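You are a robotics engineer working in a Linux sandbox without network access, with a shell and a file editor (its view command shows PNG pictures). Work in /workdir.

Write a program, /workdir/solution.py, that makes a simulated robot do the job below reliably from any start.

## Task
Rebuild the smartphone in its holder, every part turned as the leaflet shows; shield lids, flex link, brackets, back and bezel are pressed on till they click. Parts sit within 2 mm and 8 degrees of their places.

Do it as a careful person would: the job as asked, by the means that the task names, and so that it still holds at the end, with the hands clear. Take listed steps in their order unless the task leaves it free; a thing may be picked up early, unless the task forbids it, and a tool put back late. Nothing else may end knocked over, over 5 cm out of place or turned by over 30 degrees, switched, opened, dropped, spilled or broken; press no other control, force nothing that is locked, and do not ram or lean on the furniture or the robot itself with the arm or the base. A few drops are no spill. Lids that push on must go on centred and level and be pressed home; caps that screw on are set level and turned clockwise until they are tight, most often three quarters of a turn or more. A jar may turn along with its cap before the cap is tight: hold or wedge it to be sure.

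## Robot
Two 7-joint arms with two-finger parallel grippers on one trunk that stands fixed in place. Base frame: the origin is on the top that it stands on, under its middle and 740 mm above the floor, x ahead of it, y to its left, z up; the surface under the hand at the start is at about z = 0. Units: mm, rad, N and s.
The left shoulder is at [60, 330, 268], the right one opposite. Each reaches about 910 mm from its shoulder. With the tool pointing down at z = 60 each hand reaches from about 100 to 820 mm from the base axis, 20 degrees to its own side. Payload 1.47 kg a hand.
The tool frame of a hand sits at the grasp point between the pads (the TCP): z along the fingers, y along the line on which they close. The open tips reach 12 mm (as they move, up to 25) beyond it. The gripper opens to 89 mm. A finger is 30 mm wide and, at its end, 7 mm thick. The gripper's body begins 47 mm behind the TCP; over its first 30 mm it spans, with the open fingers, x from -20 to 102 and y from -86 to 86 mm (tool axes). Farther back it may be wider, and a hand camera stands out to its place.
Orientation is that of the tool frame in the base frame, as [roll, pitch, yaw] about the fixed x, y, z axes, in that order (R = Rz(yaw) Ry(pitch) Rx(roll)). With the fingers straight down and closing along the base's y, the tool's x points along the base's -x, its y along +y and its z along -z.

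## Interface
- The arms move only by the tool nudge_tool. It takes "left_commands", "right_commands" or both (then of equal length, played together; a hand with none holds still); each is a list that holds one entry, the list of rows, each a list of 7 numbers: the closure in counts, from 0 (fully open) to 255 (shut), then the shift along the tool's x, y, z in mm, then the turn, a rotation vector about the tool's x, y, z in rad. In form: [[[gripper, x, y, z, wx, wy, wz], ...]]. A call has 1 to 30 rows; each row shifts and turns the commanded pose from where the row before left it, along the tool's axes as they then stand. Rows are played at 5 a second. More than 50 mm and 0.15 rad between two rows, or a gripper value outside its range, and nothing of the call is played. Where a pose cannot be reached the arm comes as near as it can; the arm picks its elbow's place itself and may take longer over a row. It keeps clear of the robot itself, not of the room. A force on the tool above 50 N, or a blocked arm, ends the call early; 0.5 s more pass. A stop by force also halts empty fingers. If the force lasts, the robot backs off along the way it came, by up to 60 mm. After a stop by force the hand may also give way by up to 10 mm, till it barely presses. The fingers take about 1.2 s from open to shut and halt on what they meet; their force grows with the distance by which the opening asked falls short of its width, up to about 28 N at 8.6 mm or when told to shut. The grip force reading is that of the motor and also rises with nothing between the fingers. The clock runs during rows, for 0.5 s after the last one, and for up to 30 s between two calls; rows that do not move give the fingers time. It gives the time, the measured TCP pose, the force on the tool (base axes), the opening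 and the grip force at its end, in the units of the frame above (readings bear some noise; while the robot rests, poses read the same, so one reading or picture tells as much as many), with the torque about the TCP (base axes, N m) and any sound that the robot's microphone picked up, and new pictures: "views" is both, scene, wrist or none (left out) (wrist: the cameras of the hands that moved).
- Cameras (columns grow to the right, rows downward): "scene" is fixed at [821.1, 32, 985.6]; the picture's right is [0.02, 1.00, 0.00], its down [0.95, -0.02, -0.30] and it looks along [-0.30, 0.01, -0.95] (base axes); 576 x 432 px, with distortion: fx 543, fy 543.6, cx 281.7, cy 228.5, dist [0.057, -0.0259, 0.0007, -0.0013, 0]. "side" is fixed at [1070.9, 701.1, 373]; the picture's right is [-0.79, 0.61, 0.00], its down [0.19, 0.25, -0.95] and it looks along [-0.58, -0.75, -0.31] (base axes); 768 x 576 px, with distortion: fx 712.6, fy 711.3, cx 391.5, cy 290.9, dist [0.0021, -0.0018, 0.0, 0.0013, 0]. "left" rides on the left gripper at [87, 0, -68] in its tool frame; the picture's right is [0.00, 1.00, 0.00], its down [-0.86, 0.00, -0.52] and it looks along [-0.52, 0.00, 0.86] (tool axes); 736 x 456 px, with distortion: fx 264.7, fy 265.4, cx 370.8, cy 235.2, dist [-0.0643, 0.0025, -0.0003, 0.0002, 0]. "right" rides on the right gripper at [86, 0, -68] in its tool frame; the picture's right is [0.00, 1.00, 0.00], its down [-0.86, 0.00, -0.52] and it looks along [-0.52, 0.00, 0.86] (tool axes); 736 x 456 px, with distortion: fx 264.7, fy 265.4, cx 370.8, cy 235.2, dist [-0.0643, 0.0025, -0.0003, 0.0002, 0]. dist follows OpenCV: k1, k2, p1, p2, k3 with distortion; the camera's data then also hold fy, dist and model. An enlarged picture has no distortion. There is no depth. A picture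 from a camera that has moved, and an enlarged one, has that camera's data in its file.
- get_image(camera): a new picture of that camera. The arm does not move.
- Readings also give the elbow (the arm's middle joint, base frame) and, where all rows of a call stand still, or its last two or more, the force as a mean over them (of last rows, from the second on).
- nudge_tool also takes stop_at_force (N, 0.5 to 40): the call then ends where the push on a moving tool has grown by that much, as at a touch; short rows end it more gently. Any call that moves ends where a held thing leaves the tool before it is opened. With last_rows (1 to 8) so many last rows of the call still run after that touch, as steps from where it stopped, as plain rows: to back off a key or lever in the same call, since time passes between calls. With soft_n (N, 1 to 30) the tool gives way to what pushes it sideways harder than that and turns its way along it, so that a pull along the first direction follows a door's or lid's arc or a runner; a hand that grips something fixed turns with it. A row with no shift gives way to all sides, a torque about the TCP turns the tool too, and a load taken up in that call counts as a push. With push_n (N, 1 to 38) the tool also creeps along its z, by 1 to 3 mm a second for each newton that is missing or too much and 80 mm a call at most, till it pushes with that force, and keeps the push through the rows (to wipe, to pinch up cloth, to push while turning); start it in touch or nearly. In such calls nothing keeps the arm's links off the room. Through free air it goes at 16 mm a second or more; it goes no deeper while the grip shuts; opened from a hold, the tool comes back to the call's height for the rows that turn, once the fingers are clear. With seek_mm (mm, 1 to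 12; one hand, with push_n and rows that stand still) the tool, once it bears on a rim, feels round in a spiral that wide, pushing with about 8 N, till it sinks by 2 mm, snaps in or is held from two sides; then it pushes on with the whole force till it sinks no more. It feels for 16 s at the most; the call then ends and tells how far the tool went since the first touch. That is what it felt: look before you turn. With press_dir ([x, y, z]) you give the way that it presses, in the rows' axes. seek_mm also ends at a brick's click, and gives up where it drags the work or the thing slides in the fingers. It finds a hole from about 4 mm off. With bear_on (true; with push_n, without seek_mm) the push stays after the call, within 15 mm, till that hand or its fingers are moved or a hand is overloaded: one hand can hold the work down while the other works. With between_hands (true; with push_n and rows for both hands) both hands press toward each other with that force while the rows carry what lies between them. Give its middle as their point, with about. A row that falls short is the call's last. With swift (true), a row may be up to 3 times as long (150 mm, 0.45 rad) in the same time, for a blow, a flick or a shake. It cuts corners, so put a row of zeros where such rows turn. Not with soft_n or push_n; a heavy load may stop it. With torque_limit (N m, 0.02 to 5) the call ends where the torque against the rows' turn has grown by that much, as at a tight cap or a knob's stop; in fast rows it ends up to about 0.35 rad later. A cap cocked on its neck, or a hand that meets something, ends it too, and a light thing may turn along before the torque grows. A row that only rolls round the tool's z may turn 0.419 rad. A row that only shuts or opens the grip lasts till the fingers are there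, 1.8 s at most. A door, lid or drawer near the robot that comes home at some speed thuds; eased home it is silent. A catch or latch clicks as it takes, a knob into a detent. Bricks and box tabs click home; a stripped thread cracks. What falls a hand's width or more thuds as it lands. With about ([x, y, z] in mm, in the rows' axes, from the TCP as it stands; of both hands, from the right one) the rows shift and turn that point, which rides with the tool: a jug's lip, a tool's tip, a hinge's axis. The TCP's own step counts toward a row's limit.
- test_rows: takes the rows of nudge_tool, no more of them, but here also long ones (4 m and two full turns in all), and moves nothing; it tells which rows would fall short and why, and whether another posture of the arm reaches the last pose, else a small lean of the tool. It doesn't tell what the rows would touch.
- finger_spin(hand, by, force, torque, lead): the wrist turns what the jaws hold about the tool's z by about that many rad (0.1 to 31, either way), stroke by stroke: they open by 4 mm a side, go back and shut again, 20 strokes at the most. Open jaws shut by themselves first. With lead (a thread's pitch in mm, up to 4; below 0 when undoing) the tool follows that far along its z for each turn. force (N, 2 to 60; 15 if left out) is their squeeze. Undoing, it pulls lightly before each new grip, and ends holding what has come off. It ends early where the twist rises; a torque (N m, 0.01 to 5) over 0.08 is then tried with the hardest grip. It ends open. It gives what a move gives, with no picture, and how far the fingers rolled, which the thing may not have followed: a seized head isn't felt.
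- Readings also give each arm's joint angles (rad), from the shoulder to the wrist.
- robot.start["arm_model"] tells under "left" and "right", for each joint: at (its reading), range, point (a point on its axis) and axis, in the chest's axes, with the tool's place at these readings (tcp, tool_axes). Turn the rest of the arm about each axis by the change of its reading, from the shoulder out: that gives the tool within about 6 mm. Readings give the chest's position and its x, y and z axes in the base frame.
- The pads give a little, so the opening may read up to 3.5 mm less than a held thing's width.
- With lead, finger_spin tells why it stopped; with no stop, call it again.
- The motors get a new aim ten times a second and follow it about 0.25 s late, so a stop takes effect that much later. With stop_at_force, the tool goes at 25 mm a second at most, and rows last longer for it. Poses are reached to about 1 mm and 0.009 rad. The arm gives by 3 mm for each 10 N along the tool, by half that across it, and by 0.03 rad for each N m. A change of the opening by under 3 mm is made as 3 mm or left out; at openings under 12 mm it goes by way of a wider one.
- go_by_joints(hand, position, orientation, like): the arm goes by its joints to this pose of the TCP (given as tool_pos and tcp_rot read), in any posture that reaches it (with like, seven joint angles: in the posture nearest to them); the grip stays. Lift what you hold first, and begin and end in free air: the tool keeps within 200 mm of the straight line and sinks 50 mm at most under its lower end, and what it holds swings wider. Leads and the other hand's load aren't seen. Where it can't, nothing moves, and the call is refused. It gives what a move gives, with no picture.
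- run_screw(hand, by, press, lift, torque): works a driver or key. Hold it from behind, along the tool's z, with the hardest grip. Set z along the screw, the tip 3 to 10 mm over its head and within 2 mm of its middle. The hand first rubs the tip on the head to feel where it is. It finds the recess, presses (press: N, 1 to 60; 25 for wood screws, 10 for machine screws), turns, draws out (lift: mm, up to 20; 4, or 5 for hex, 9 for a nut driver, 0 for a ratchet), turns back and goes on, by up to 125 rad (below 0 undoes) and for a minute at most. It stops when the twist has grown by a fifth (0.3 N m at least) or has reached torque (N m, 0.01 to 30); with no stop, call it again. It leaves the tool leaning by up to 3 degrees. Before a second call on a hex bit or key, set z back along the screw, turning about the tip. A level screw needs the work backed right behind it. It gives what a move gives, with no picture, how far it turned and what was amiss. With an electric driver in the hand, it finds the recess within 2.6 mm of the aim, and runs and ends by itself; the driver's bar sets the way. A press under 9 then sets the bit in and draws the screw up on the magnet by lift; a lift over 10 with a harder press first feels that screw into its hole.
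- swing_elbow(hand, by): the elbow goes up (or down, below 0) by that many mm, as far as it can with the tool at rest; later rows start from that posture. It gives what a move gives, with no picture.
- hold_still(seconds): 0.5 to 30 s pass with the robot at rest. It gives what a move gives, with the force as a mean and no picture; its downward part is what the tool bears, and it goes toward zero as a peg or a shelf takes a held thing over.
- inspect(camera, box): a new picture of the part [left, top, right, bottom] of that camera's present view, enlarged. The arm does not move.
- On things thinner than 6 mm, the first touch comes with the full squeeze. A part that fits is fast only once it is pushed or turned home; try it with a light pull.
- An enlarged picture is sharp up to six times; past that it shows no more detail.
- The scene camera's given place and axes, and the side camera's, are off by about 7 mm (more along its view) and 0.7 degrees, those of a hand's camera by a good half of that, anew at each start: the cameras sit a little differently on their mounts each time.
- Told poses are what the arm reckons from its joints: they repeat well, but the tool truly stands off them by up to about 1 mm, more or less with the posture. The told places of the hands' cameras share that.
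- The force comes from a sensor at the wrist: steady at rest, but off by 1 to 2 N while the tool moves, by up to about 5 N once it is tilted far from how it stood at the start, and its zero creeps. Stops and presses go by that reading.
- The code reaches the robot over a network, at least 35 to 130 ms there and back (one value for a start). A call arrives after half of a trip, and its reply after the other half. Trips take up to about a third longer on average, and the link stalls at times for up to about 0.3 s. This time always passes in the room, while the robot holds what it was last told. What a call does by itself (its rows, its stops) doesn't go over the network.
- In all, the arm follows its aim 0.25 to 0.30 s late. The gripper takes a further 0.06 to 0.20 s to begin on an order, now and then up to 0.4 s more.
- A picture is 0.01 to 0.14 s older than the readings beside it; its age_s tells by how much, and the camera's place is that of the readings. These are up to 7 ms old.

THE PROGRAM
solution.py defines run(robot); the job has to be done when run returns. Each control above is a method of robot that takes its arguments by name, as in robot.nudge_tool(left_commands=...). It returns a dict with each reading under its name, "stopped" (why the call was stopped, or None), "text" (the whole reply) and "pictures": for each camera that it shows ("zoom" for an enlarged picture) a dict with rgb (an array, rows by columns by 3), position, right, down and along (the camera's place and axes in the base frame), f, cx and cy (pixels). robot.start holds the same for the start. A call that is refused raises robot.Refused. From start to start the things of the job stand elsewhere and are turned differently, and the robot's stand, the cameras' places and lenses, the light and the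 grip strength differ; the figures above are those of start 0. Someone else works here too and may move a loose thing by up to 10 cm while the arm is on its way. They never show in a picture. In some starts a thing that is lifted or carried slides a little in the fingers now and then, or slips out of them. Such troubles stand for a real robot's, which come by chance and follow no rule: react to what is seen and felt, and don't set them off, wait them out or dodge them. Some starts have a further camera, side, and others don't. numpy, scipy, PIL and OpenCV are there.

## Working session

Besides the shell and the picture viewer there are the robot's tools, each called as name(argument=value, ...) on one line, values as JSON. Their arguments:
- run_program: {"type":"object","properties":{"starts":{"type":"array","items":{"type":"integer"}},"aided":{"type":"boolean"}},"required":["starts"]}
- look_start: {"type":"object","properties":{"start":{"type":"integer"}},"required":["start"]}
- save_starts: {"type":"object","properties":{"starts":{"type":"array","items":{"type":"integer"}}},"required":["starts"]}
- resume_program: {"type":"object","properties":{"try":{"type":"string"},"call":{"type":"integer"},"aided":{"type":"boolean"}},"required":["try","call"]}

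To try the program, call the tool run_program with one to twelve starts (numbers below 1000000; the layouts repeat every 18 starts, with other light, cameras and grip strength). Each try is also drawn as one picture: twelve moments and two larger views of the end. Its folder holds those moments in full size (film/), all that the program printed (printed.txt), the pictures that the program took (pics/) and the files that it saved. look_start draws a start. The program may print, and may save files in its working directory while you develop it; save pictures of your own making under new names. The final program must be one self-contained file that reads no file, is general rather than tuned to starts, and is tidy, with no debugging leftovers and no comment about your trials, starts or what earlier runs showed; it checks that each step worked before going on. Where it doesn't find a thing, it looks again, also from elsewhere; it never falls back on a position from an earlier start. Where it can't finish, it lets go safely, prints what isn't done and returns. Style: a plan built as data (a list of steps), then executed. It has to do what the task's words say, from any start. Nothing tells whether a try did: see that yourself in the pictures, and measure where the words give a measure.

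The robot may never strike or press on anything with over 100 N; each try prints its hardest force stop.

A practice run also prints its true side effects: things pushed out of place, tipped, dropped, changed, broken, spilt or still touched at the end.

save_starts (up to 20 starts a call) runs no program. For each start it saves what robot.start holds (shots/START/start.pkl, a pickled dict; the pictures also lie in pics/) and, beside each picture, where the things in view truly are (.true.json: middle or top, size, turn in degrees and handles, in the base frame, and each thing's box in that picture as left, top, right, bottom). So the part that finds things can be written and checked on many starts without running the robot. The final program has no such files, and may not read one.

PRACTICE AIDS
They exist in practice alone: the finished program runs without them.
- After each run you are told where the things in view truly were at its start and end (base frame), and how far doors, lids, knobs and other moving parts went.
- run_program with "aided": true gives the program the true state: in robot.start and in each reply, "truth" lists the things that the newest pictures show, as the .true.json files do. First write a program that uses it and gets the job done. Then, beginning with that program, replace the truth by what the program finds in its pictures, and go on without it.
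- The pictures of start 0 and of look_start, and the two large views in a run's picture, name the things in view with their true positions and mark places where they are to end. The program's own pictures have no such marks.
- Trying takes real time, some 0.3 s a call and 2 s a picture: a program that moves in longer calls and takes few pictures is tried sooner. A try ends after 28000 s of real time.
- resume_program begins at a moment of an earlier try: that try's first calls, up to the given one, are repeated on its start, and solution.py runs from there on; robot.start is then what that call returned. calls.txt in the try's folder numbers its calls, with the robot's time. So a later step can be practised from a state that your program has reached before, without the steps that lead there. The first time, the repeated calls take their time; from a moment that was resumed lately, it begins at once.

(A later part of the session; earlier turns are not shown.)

```bash
cd /workdir && cat src/g_bench.py src/h_stock.py
```

```text
# ---------------------------------------------------------------- the bench: arms, leaflet and holder

STATIONS = (110, -110, 330, -330, 550, -550)
OTHER_STATIONS = (10, 220, -220, 440, -440)
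NEAR, FAR, STRIP = 270, 730, 110


class Bench:
    """Knows where the holder stands and what is in it. One arm works at a time, and the other is parked."""

    def __init__(self, robot):
        self.arms = [Arm(robot, side) for side in ("left", "right")]
        self.arm, self.parked = self.arms[0], set()
        self.frames, self.seated = {}, []

    @property
    def frame(self):
        """The frame's pose, as the working arm has it."""
        return self.frames[self.arm]

    @property
    def mat(self):
        return self.frame.p[2] - FRAME_HEIGHT

    @property
    def riders(self):
        return [(part.shape, Pose(part.seat)) for part in self.seated]

    @property
    def other(self):
        return next(arm for arm in self.arms if arm is not self.arm)

    @property
    def tippy(self):
        return [part.shape.bounds(Pose(part.seat)) for part in self.seated if part.tippy]

    def built(self, frame=Pose(), without=None):
        return FRAME.blocks(frame) + [b for part in self.seated if part is not without
                                      for b in part.shape.blocks(frame @ Pose(part.seat))]

    def on_holder(self, place, margin=0):
        return np.all(np.abs(self.frame.inv(place)[:2]) < FRAME.size[:2] / 2 + margin)

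    def has_seated(self, sighting):
        """Whether what was seen is in truth a part in its seat."""
        return any(np.linalg.norm(sighting.middle - self.frame(part.seat + part.shape.middle)) < 3 for part in self.seated)

    def use(self, arm):
        for other in self.arms:
            if other is not arm:
                self.park(other)
        self.parked.discard(arm)
        self.arm = arm
        return arm

    def arm_for(self, y):
        """The working arm if that line of the table suits it, else the other."""
        return self.use(self.arm if y * self.arm.sign > -60 else self.other)

    def park(self, arm):
        if arm not in self.parked:
            arm.travel(upright(360, 480 * arm.sign, 360, np.pi + 0.4 * arm.sign))
            self.parked.add(arm)

    def overview(self, y, reach):
        """A picture of the strip of table across y, from high above."""
        arm = self.arm
        arm.set_opening(FULL_WIDTH)
        arm.face(np.array([(NEAR + FAR) / 2, y, 0]), np.pi + arm.sign * np.pi / 2 * np.array(SIGNS), 300, 0, -0.33)
        return arm.look([(x, y + s * reach, 0) for x in (NEAR, FAR) for s in SIGNS], 0)

    def find_leaflet(self):
        """Learn where the leaflet stands, which the arms have to keep clear of."""
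        arm = self.arm
        for x, y, z in ((330, 130, 450), (380, 220, 480), (380, 150, 400)):
            arm.travel(upright(x, y, z, np.pi, 0.25))
            view = arm.look([(250, side, height) for side in (-400, 600) for height in (0, 300)])
            sheet, score = find_sheet(view)
            log('leaflet', fmt(sheet), round(score, 2)); keep('leaf', view, P=sheet)  # DEV
            if score > 0.5:
                for each in self.arms:
                    each.leaflet = block(sheet, (-210, -155, -8), (210, 148.5, 0))
                return
        raise Setback("the leaflet was not found")

    def find_holder(self):
        arm = self.use(self.arm)
        for y in arm.sign * np.array([80, -120, 280, 0]):
            plan = Plan(self.overview(y, 200), ((NEAR + FAR) / 2, y, FRAME_HEIGHT + 4), (280, 240), 1.6)
            guess = plan.search(HOLDER, [flat(*plan.middle, yaw) for yaw in spread(2 * np.pi, 0.04)], 1)[0][1]
            arm.face(guess.p, arm.outward(guess.p) + np.array([0, -1, 1]), 230, 0.1)
            view = arm.look_at(FRAME, guess, 25)
            frame, score = max((find_frame_near(view, guess.moved(0, yaw * Z), self.riders) for yaw in (0, np.pi)),
                               key=lambda item: item[1])
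            log('holder', fmt(guess), fmt(frame), round(score, 2)); keep('holder', view, F=frame)  # DEV
            if score > 0.65:
                self.frames = self.frames or dict.fromkeys(self.arms, flat(*guess.p, frame.yaw))
                return self.note_frame(frame)
        raise Setback("the holder was not found")

    def note_frame(self, seen):
        """The holder is loose: follow its slide over the mat."""
        slide = flat(*seen.p[:2], 0, seen.yaw) @ flat(*self.frame.p[:2], 0, self.frame.yaw).inv
        self.frames = {arm: slide @ frame for arm, frame in self.frames.items()}

    def sight_frame(self, view, blocks=()):
        """The frame's exact pose in a close view, or None where the holder has gone."""
        def fitted(start):
            return fit([view], FRAME, start, (1, 1, 0.06, 0.001, 0.001, 0.003), (9, 5, 2.5, 1.5), blocks, self.riders)

        frame, score = fitted(self.frame)
        if score < 0.7:
            starts = (self.frame @ flat(x, y, 0) for x in (-1.5, 0, 1.5) for y in (-1.5, 0, 1.5))
            frame, score = max(map(fitted, starts), key=lambda item: item[1])
        if apart(frame.p, self.frame.p) > 0.8:
            frame, score = fitted(Pose((*frame.p[:2], self.frame.p[2]), frame.R))
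        log('   frame', frame.p - self.frame.p, round(np.degrees(wrap(frame.yaw - self.frame.yaw)), 2), round(score, 2))  # DEV
        if score < 0.5:
            keep('noframe', view, F=frame)  # DEV
            return None
        self.note_frame(frame)
        return frame

    def tied(self, view, blocks=()):
        """The view in the frame's axes, or None where the holder has gone."""
        frame = self.sight_frame(view, blocks)
        return frame and view.relative_to(frame)

    def examine(self, part=None):
        """Views of a part's seat, or of the whole frame, from aslant and from straight above (frame axes)."""
        arm = self.use(self.arm)
        shape, seat = (part or BACK).shape, Pose((part or BACK).seat)
        arm.set_opening(FULL_WIDTH)
        for _ in range(2):
            place, views = self.frame @ seat, []
            yaws = heading(arm.aim) + np.array([0, 1, -1, 2]) * np.pi / 2 if part else place.yaw + np.array([0, np.pi])
            for slant in (0.55, 0):
                arm.face(place(shape.middle), yaws, 140 + shape.radius / 3, slant)
                views.append(self.tied(arm.look_at(shape, place, 35 - shape.radius / 4), shape.blocks(place) if part else ()))
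                if views[-1]: keep('after' if part else 'review', views[-1], part=(part or BACK).name, P=seat)  # DEV
            if all(views):
                return views
            self.find_holder()
        raise Setback("the holder keeps moving")

    def sight_seat(self, views, part):
        """How far a part is from its seat, as the views have it; infinite where it does not show there."""
        blocks, found = self.built(without=part), []
        for shift in (0 * Z, *(2 * sign * axis + Z for axis in (X, Y) for sign in SIGNS)):
            seen, score = fit(views, part.shape, Pose(part.seat + shift), (1, 1, 1, 0.1, 0.1, 0.1), (9, 5, 3, 2, 1.5), blocks)
            found.append((score * colour_score(views, part.shape, seen, blocks) ** 0.7 - 0.08 * shift.any(), seen))
        score, seen = max(found, key=lambda item: item[0])
        log('  seat', part.name, fmt(Pose(part.seat).inv @ seen), round(part.offset(seen), 2), round(score, 2))  # DEV
        return part.offset(seen) if score > 0.35 else np.inf

    def displaced(self):
        """The parts that lie loose and uncovered in the frame and have left their seats."""
        views = self.examine()
        loose = [part for part in self.seated if not part.clicks and views[-1].sees(
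            part.corners() + part.seat + part.shape.size[2] * Z, self.built(without=part)).mean() > 0.6]
        return [part for part in loose if self.sight_seat(views, part) > 1.15]

    def calibrate(self, side):
        """Learn where a hand's camera sits by looking at the frame from all round, and where its tips end."""
        arm = self.use(next(arm for arm in self.arms if arm.side == side))
        stations = [(-2.4, 0.3, 0.55, 170), (-1.9, 0, 0.7, 135), (-1.3, -0.35, -0.1, 150), (-0.6, 0, 0.25, 230),
                    (0.1, 0, 0.7, 130), (0.7, 0.3, 0.55, 190), (1.3, -0.35, -0.1, 150), (2.2, 0, 0.7, 135)]
        arm.set_opening(FULL_WIDTH)
        edges = []
        for wrist, pitch, slant, distance in stations:
            tools = (arm.viewpoint(self.frame.p, arm.outward(self.frame.p) + wrist, distance, s, pitch)
                     for s in (slant, slant - 0.3, slant + 0.3))
            tool = next((tool for tool in tools if arm.strain(tool) < 2.5), None)
            if tool:
                arm.travel(tool)
                view = arm.look_at(FRAME, self.frame)
                seen, score = find_frame_near(view, self.frame)
                log('  cal view', seen.p - self.frame.p, round(score, 2))  # DEV
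                if score > 0.7 and apart(seen.p, self.frame.p) < 18:
                    edges.append(find_edges(view, FRAME, seen, 1.5))
        if len(edges) < 5:
            self.find_holder()
            raise Setback(f"the {side} camera saw too little of the frame")
        self.frames[arm] = solve_camera(arm, self.frame, edges)
        log('cal', fmt(self.frame), arm.camera.p, arm.zoom, len(edges))  # DEV

    def gauge_tips(self):
        """Touch the frame, to learn where the finger tips are in the camera's pictures."""
        arm = self.arm
        arm.set_opening(0)
        arm.travel(min((self.frame @ upright(14, -14, tip_length(0) + 4, k * np.pi / 2) for k in (1, 3)), key=arm.strain))
        touched = arm.feel(7, stride=1)
        frame = self.sight_frame(arm.look_at(FRAME, self.frame))
        tips = arm.pose((0, 0, tip_length(0)))
        arm.set_opening(10)
        arm.rise(20)
        if not (touched and frame):
            self.find_holder()
            raise Setback("the finger tips missed the frame")
        arm.tip_error = frame.inv(tips)[2]
        log('tip error', arm.tip_error)  # DEV


# ---------------------------------------------------------------- the loose parts

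LIKELY, SURE = 0.3, 0.5
PATCH = 85


def odd_leans(part):
    """The angles, other than flat, at which a part may come to lie."""
    return (0.2, 0.55, np.pi) if min(part.shape.size[:2]) > 25 else (0.3, 0.65, np.pi / 2, np.pi)


class Stock:
    """Finds the loose parts: a survey from high above gives leads, and a close look settles each of them."""

    def __init__(self, bench):
        self.bench = bench
        self.leads, self.spots, self.bare = [], [], []
        self.stands, self.whereabouts, self.fixtures, self.doubted = {}, {}, [], []
        self.strict, self.wary = True, 0

    @property
    def wanted(self):
        return [part for part in PARTS if part not in self.bench.seated]

    def blocks(self, without):
        return [b for part, lead in sort_out(self.leads).items() if part is not without and lead.score > SURE
                for b in part.shape.blocks(lead.pose)]

    def expect_near(self, part, place):
        """The part has left the place where it lay and is now somewhere round this one."""
        self.leads = [lead for lead in self.leads if lead.part is not part]
        self.whereabouts[part] = place

    def expect(self, part, pose):
        self.expect_near(part, pose.p)
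        self.leads.append(Sighting(part, pose, 0.9))

    def clear(self, sighting):
        """Forget what was seen where the sighting is."""
        self.leads = [lead for lead in self.leads if not lead.rivals(sighting)]
        self.spots = [(place, view) for place, view in self.spots if not sighting.covers(place)]

    def take(self, sighting):
        """The part has been picked up; its stand, if it had one, stays behind."""
        part, pose = sighting.part, sighting.pose
        self.clear(sighting)
        self.fixtures = [place for place in self.fixtures if not sighting.covers(place)]
        if abs(pose.p[2] - STAND_HEIGHT - self.bench.mat) < 2 and pose.tilt < 0.07 and not self.bench.on_holder(pose.p):
            self.stands.setdefault(part, pose)
        self.expect(part, pose)

    def doubt(self, sighting):
        """What speaks against a sighting: that it has led to nothing, or that an empty stand may look like that."""
        place, plain = sighting.middle, sighting.pose.tilt > 1 and sighting.part in self.whereabouts
        stand = plain and (any(apart(place, fixture) < 8 for fixture in self.fixtures)
                           or any(Sighting(part, pose, 1).covers(place) for part, pose in self.stands.items()))
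        return self.strict * (0.25 * stand + 0.05 * sum(apart(place, other) < 6 for other in self.doubted))

    def survey(self, y):
        """Note the large parts, the small things and the bare places in the strip of table across y."""
        bench = self.bench
        arm = bench.use(bench.arms[int(y < 0)])
        view = bench.overview(y, STRIP + 30)
        middle, half = np.array([(NEAR + FAR) / 2, y, bench.mat]), np.array([(FAR - NEAR) / 2, STRIP + 5])
        self.leads = [lead for lead in self.leads if abs(lead.middle[1] - y) > STRIP - 10]
        self.spots, self.bare = ([item for item in items if abs(item[0][1] - y) > STRIP] for items in (self.spots, self.bare))
        for part in self.wanted:
            if part.large:
                self.leads += recognise([view], part, middle + (STAND_HEIGHT + part.shape.middle[2]) * Z, half - (20, 0))
        plan = Plan(view, middle + 4 * Z, half + 25, 1.0)
        self.bare += [(place, room) for place, room in plan.bare(12) if abs(place[1] - y) <= STRIP]
        large = [lead for lead in sort_out(self.leads).values() if lead.part.large and lead.score > 0.65]
        places = [place for place in plan.spots() if np.all(np.abs(place - middle)[:2] < half)
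                  and not bench.on_holder(place) and not any(lead.covers(place, -1) for lead in large)
                  and (arm.leaflet.pose.inv(place)[2] > 0 or arm.leaflet.distance(place) > 100)]
        places.sort(key=lambda place: place[1])
        self.fixtures += [] if self.whereabouts else places
        keep('over', view, y=y, spots=np.array(places), bare=self.bare)  # DEV
        while places:
            group = places[:1]
            for place in sorted(places[1:], key=lambda other: apart(other, group[0])):
                if np.all(np.ptp([*group, place], axis=0)[:2] < (135, 70)):
                    group.append(place)
            places = [place for place in places if not any(place is member for member in group)]
            zoom = arm.look(group, 22)
            keep('zoom', zoom, y=y, spots=np.array(group))  # DEV
            self.spots += [(place, zoom) for place in group]
            self.leads += [lead for place in group for part in self.wanted if not part.large
                           for lead in self.guess(part, place, zoom, (0,))]
        self.leads = [lead for lead in self.leads if lead.score > LIKELY]
        log('survey', y, len(self.spots), [(l.part.name[:9], l.middle[:2].round(), round(l.score, 2)) for l in sort_out(self.leads).values() if abs(l.middle[1] - y) < 115])  # DEV

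    def guess(self, part, place, view, leans):
        """Leads for a part at a spot, on the mat or, if it is of the kind that comes on one, on a stand."""
        height = self.bench.mat + STAND_HEIGHT * (part.clicks or part.turns == 1) + part.shape.middle[2]
        return recognise([view], part, np.array([*place[:2], height]), max(12, part.shape.radius), leans)

    def comb(self, part, place, spin=0.0):
        """Search the patch round a place, on the mat and on the holder, for a part that lies any way up."""
        bench = self.bench
        arm = bench.arm_for(place[1])
        arm.set_opening(FULL_WIDTH)
        place = np.array([*place[:2], bench.mat])
        arm.face(place, arm.outward(place) + spin + np.array([0, -0.8, 0.8, -1.6, 1.6]), 230 + part.shape.radius, 0.15)
        view = arm.look([place], PATCH + part.shape.radius)
        heights = (0, 12, FRAME_HEIGHT + 2) if bench.on_holder(place, PATCH) else (0,)
        leads = [lead for height in heights for leans in ((0,), odd_leans(part))
                 for lead in recognise([view], part, place + (height + part.shape.middle[2]) * Z, PATCH, leans, tries=4)
                 if lead.score > LIKELY and not bench.has_seated(lead)
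                 and bench.on_holder(lead.middle, 10 if height else -10) == bool(height)]
        self.leads += [Sighting(part, lead.pose, lead.score - apart(lead.middle, place) / 1000) for lead in leads]
        keep('comb', view, part=part.name, place=place)  # DEV
        log('comb', place, [(l.middle.round(), round(np.degrees(l.pose.tilt)), round(l.score, 2), self.doubt(l)) for l in sorted(leads, key=lambda l: -l.score)[:5]])  # DEV

    def searches(self, part, last):
        """Ever wider searches for a part that was last seen at a place."""
        lines = [line for stations in (STATIONS, OTHER_STATIONS) for line in sorted(stations, key=lambda y: abs(y - last[1]))]
        patches = [(x, y) for x in np.linspace(NEAR + 70, FAR - 70, 3) for y in np.arange(-560, 561, 160)]
        return [*(partial(self.comb, part, last, spin) for spin in (0, 1.5) if part in self.whereabouts),
                partial(self.survey, np.clip(last[1], -550, 550)), partial(self.comb, part, self.bench.frame.p),
                *(partial(self.survey, line) for line in lines[:6]),
                *(partial(self.comb, part, patch) for patch in sorted(patches, key=partial(apart, last))[:6]),
                *(partial(self.survey, line) for line in lines[6:]),
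                *(partial(self.comb, part, patch, 1.5) for patch in sorted(patches, key=partial(apart, last)))]

    def seek(self, part, wary):
        """The part's sighting from near by and the views behind it, or None; wary counts the setbacks in a row."""
        lead = max((lead for lead in self.leads if lead.part is part), key=lambda lead: lead.score, default=None)
        trusted = lead and lead.score > 0.65
        last = lead.middle if trusted else self.whereabouts.get(part, lead.middle if lead else self.bench.frame.p)
        self.wary, self.strict, tried = wary, True, []
        found = self.follow(part, SURE, 1 if trusted else 3)
        if not (found or trusted or part in self.whereabouts):
            found = self.follow_odd(part, tried)
        searches = self.searches(part, last)
        for number, search in enumerate(searches[:8] + searches):
            if not found:
                self.strict = number < 8
                search()
                found = self.follow(part, SURE) or self.follow_odd(part, tried)
        return found

    def follow_odd(self, part, tried):
        """Try the spots that nothing else explains for the part lying askew."""
        known = [lead for lead in sort_out(self.leads).values() if lead.score > 0.65]
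        for place, view in self.spots:
            old = part in self.whereabouts and any(apart(place, fixture) < 3 for fixture in self.fixtures)
            if not (old or any(place is other for other in tried) or any(lead.covers(place, -1) for lead in known)):
                tried.append(place)
                self.leads += self.guess(part, place, view, odd_leans(part))
        return self.follow(part, LIKELY)

    def follow(self, part, least, count=3):
        """Look closely at the part's best leads."""
        def promise(lead):
            rival = max((other.score for other in self.leads if other.part is not part and other.rivals(lead)), default=0)
            return lead.score - self.doubt(lead) - max(0, rival - lead.score) * (1 if self.strict else 0.4)

        for _ in range(count):
            lead = max((lead for lead in self.leads if lead.part is part), key=promise, default=None)
            if not lead or promise(lead) < least:
                return None
            found = self.close_up(lead)
            if found:
                return found

    def close_up(self, lead):
        """Settle what lies at a lead; gives the sighting and the views if it is the lead's part."""
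        bench, part, place = self.bench, lead.part, lead.middle
        arm = bench.arm_for(place[1])
        arm.set_opening(min(FULL_WIDTH, 30 + part.shape.radius))
        rivals = {part} | {other.part for other in self.leads if other.rivals(lead) and other.score > 0.4}
        blocks = bench.built(bench.frame) if bench.on_holder(place, 30) else []
        yaws = arm.outward(place) + np.roll([0, 0.8, -0.8, 1.6, -1.6, 2.4, -2.4], -(self.wary % 5))
        views, found = [], []
        for slant, leans in ((0, None), (0.55, None if self.wary else (0,)), (0.55, (0, *odd_leans(part)))):
            arm.face(place, yaws, 140 + 40 * slant + part.shape.radius, slant)
            views.append(arm.look([place], part.shape.radius + 25))
            keep('close', views[-1], part=part.name, P=lead.pose)  # DEV
            if leans:
                found = [sighting for each in rivals for lean in leans
                         for sighting in recognise(views, each, place, 14, (lean,), blocks) if not bench.has_seated(sighting)]
                face_up = {s.part for s in found if s.pose.tilt < 1 and s.score > SURE}
                found = sort_out(Sighting(s.part, s.pose, s.score - 0.08 * (s.pose.tilt > 0.03)) for s in found
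                                 if s.pose.tilt < 2.4 or s.part not in face_up)
                log('  close', part.name, place, [(s.part.name[:9], s.middle, round(np.degrees(s.pose.tilt)), round(s.score, 2), self.doubt(s)) for s in found.values()])  # DEV
                if part in found and found[part].score > 0.72:
                    break
            now = arm.outward(place) + wrap(heading(arm.aim) - arm.outward(place))
            yaws = now + (np.array([1.2, -1.2, 0.7, -0.7]) if slant else np.array([0, 0.8, -0.8, 1.6, -1.6]))
        found = {s.part: s for s in found.values() if s.score - self.doubt(s) > SURE - 0.07 * (not self.strict)}
        self.leads = [other for other in self.leads if other.part is not part or not other.rivals(lead)]
        for sighting in found.values():
            self.clear(sighting)
        self.leads += [Sighting(s.part, s.pose, s.score + 0.3) for s in found.values()]
        return (found[part], views) if part in found else None

    def bare_places(self, part, near, lane):
        """Places where the part can be set down with a lane of that length round it, the best first."""
        others = self.blocks(part) + FRAME.blocks(self.bench.frame)
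        need = part.shape.radius + 28 + lane
        rated = [(max(0, need - min(room, *(b.distance(place) for b in others))) / 4 + apart(place, near) / 150, place)
                 for place, room in self.bare]
        return sorted(rated, key=lambda item: item[0])
```

```bash
cd /workdir && cat x_base.py x_drop.py x_resume.py x_cfg.py x_none.py mkres.py build.sh lg.sh ed.py; cat lv.py
```

```text
import pickle,time,sys,re
np.set_printoptions(precision=2,suppress=True,linewidth=200)
def fmt(p): return f'{p.p} {np.degrees(rotvec_of(p.R)).round(1)}'
LOG=[]
OUT=[]
def say(*a,**k):
    if not OUT: OUT.append(open('log.txt','w'))
    print(*a,**k,file=OUT[0],flush=True)
BACKS=[]
def log(*a):
    if 'SETBACK' in str(a[0]) or a[0]=='DROP': BACKS.append((SNAPS[-1]['part'][:8] if SNAPS else '')+':'+str(a[1])[-22:])
    say(*[re.sub(r'array\(|np.float64\(','(',str(x)) for x in a])
def keep(tag,v,**k):
    LOG.append(dict(tag=tag,rgb=cv2.imencode('.jpg',np.clip(v.rgb,0,255).astype(np.uint8),[1,95])[1],pose=(v.pose.p,v.pose.R),f=v.f,centre=v.centre,tool=(v.tool.p,v.tool.R),blocks=[(b.pose.p,b.pose.R,b.half) for b in v.blocks],**{n:(x.p,x.R) if isinstance(x,Pose) else x for n,x in k.items()}))
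    if tag not in('zoom',): say(f'[{len(LOG)-1}]',end='')
SEEN=set()
def odd(r):
    for l in r['text'].split('\n'):
        if not re.match(r'(t:|left_|right_|chest|truth|(left|right) joints allow)',l) and 'changed by as much as was asked' not in l:
            k=re.sub(r'[-\d.]+','#',l)
            if k not in SEEN or re.search('heard|leant|left the tool|stopped|short',l): SEEN.add(k); say('      TEXT',r.get('t'),l[:300])
SNAPS=[]
def pp(p): return (p.p.tolist(),p.R.tolist())
def snap(f):
    b,s=f.bench,f.stock; t=max(a.reply.get('t',0) for a in b.arms)
    SNAPS.append(dict(t=t,part=f.part.name,arm=b.arm.side,arms=[(pp(a.camera),float(a.zoom),float(a.tip_error),pp(b.frames[a])) for a in b.arms],leaf=(pp(b.arm.leaflet.pose),b.arm.leaflet.half.tolist()),
      seated=[p.name for p in b.seated],leads=[(l.part.name,pp(l.pose),float(l.score)) for l in s.leads],stands={p.name:pp(q) for p,q in s.stands.items()},bare=[(p.tolist(),float(r)) for p,r in s.bare]))
    return t
real_run=run
def run(robot):
    t0=time.time(); c0=time.process_time()
    try: real_run(robot)
    finally: pickle.dump(LOG,open('log.pkl','wb')); pickle.dump(SNAPS,open('snaps.pkl','wb')); print('real',round(time.time()-t0),'cpu',round(time.process_time()-c0),len(BACKS),'setbacks',*BACKS[:6],sep=' | ')

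# practice only: let go of parts on the way, to exercise the recovery
RNG=None; DROPS={}
_carry=Fitter.carry
def carry(self,goal,low):
    global RNG
    arm=self.arm
    if RNG is None: RNG=np.random.default_rng(int(abs(arm.robot.start['left_tool_pos'][0]*1000+arm.robot.start['right_tool_pos'][1]*77+arm.camera.p[0]*1e4))+SEED)
    if self.bench.on_holder(goal.p) and not DROPS.get(self.part) and RNG.random()<RATE:
        DROPS[self.part]=1
        a,b=raised(arm.aim),raised(goal); t=RNG.uniform(.35,1.0); d=unit(b.p-a.p)
        mid=a.moved(t*(b.p-a.p)-20*d,t*rotvec_of(b.R@a.R.T))
        if arm.strain(mid)<5:
            _carry(self,mid,mid); c=arm.closure
            arm.set_opening(min(FULL_WIDTH,arm.width+5)); arm.go(mid.moved(30*d),stride=15,still=2)
            pose=arm.pose@self.held
            self.stock.expect(self.part,flat(*pose.p[:2],self.bench.frame.p[2] if self.bench.on_holder(pose.p,-20) else self.bench.mat,pose.yaw))
            log('DROP',self.part.name,round(t,2),self.bench.frame.inv(pose.p))
            raise Setback('dropped for practice')
    _carry(self,goal,low)
Fitter.carry=carry

MODEL={'left': {'at': [0.64438, -0.42377, -0.2995, 2.29511, -0.12776, 1.25559, -2.73144], 'range': [[-3.05433, 3.05433], [-2.02458, 2.05949], [-3.05433, 3.05433], [-0.05236, 3.15905], [-3.05433, 3.05433], [-1.65806, 3.10669], [-3.05433, 3.05433]], 'point': [[60.0, 330.0, 0.0], [60.0, 330.0, 0.0], [-36.3, 402.4, 267.1], [9.5, 387.3, 287.7], [334.0, 257.1, 254.8], [334.0, 257.1, 254.8], [403.7, 226.8, 157.8]], 'axis': [[0.0, 0.0, -1.0], [0.6007, 0.7994, 0.0], [0.3288, -0.247, -0.9115], [0.3591, 0.9254, -0.1213], [-0.8721, 0.379, 0.3097], [0.3985, 0.9172, -0.0001], [-0.0003, 0.0003, 1.0]], 'slides': [False, False, False, False, False, False, False], 'tcp': [403.8, 226.7, 8.0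], 'tool_axes': [[-1.0, -0.0003, -0.0003], [-0.0003, 1.0, -0.0003], [0.0003, -0.0003, -1.0]]}, 'right': {'at': [1.43658, -0.44, -0.89797, 2.20034, -0.35954, 1.24704, -2.43526], 'range': [[-3.05433, 3.05433], [-2.02458, 2.05949], [-3.05433, 3.05433], [-0.05236, 3.15905], [-3.05433, 3.05433], [-1.65806, 3.10669], [-3.05433, 3.05433]], 'point': [[60.0, -330.0, 0.0], [60.0, -330.0, 0.0], [43.3, -453.7, 265.1], [87.9, -429.8, 279.1], [370.1, -224.7, 238.9], [370.1, -224.7, 238.9], [428.0, -175.4, 141.9]], 'axis': [[0.0, 0.0, 1.0], [-0.991, 0.1339, 0.0], [-0.057, -0.4221, 0.9048], [-0.5228, 0.7847, 0.3331], [0.7211, 0.6155, -0.3181], [-0.6494, 0.7605, -0.0006], [0.0003, -0.0005, -1.0]], 'slides': [False, False, False, False, False, False, False], 'tcp': [428.0, -175.5, -7.9], 'tool_axes': [[-1.0, -0.0005, -0.0003], [-0.0005, 1.0, -0.0005], [0.0003, -0.0005, -1.0]]}}

class Proxy:
    def __init__(s,r):
        s.r=r; s.start=dict(r.start); s.start.setdefault('arm_model',MODEL)
        s.start['pictures']={h:r.get_image(camera=h)['pictures'][h] for h in('left','right')}
    def __getattr__(s,n): return getattr(s.r,n)
_plan=make_plan
def make_plan(bench,stock):
    by={p.name:p for p in PARTS}
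    for a,(cam,zoom,tip,fr) in zip(bench.arms,S['arms']):
        a.camera,a.zoom,a.tip_error=Pose(*cam),zoom,tip; bench.frames[a]=Pose(*fr); a.leaflet=Block(Pose(*S['leaf'][0]),np.array(S['leaf'][1]))
        if a.side==S['arm']: bench.arm=a
    bench.seated=[by[n] for n in S['seated']]
    stock.leads=[Sighting(by[n],Pose(*p),sc) for n,p,sc in S['leads']]; stock.stands={by[n]:Pose(*p) for n,p in S['stands'].items()}; stock.bare=[(np.array(p),r) for p,r in S['bare']]
    plan=_plan(bench,stock); names=[s[0] for s in plan]
    return [s for s in plan[names.index('fit the '+S['part']):names.index('fit the '+TO)+1] if s[0][8:] not in S['seated']]
_run=run
def run(robot): _run(Proxy(robot))

FROM,TO='battery','battery'

# mkres.py RUN TIME TO [extra files]: builds solution.py to resume at the attempt that began at TIME; prints the call number
import sys,pickle,os
run,t,to=sys.argv[1],float(sys.argv[2]),sys.argv[3]
S=min(pickle.load(open(f'runs/{run}/snaps.pkl','rb')),key=lambda s:abs(s['t']-t))
n=max(int(l.split()[0]) for l in open(f'runs/{run}/calls.txt') if l[0].isdigit() and float(l.split()[1])<=S['t']+.06 and 'inspect' not in l)
open('tmp/x_state.py','w').write(f'\nS={S!r}\nTO={to!r}\n')
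os.system('sh b.sh tmp/x_state.py x_resume.py '+' '.join(sys.argv[4:])); print(S['part'],S['t'],'call',n)
cd /workdir; cat src/[a-y]_*.py > core.py; cat core.py $1 > solution.py
# lg.sh RUN PATTERN N [skip]: filtered log from the first line matching PATTERN
grep -v "steer " runs/$1/log.txt | sed -E 's/   frame \[[^]]*\] [-0-9.]+ [0-9.]+$//' | grep -v '^\s*\(\[[0-9]*\]\)*\s*$' | awk "/$2/{f=1} f" | sed -E 's/stopped \((left|right) hand\): the held thing left the tool.*/LEFT-TOOL/; s/ +/ /g' | tail -n +${4:-1} | head -$3 | cut -c1-${W:-190}
def sub(f,a,b,n=1):
    f='/workdir/src/'+f; s=open(f).read(); assert s.count(a)>=1,(f,a); open(f,'w').write(s.replace(a,b) if n==0 else s.replace(a,b,n))
def cut(f,a,b,new):
    f='/workdir/src/'+f; s=open(f).read(); i=s.index(a); j=s.index(b,i) if b else len(s); open(f,'w').write(s[:i]+new+s[j:])
from dv import *
import sys
BY={p.name:p for p in PARTS}
def mk(z):
    v=View.__new__(View); v.pose=Pose(*z['pose']); v.f=z['f']; v.centre=z['centre']; v.rgb=(z['rgb'] if z['rgb'].ndim==3 else cv2.imdecode(z['rgb'],1)).astype(np.float32); v.size=np.array(v.rgb.shape[1::-1]); v.blocks=[Block(Pose(p,R),h) for p,R,h in z.get('blocks',[])]; v.tool=Pose(*z['tool']); return v
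def sheet(run,sel,n=4,fx=.6,name='a',over=True,gamma=.7):
    A=pickle.load(open(run+'/log.pkl','rb')); ims=[]
    for i,z in enumerate(A):
        if not sel(i,z): continue
        v=mk(z); im=draw(v,BY[z['part']].shape,Pose(*z['P'])) if over and 'P' in z else v.rgb
        im=(255*(im/255)**gamma).astype(np.uint8); cv2.putText(im,f"{i} {z['tag']} {z.get('part','')}",(5,25),0,.9,(255,0,0),2); ims.append(im)
    show(name,cv2.resize(tile(ims,n),None,fx=fx,fy=fx,interpolation=cv2.INTER_AREA))
np.set_printoptions(precision=2,suppress=True,linewidth=200)
def fmt(p): return f'{p.p} {np.degrees(rotvec_of(p.R)).round(1)}'
```

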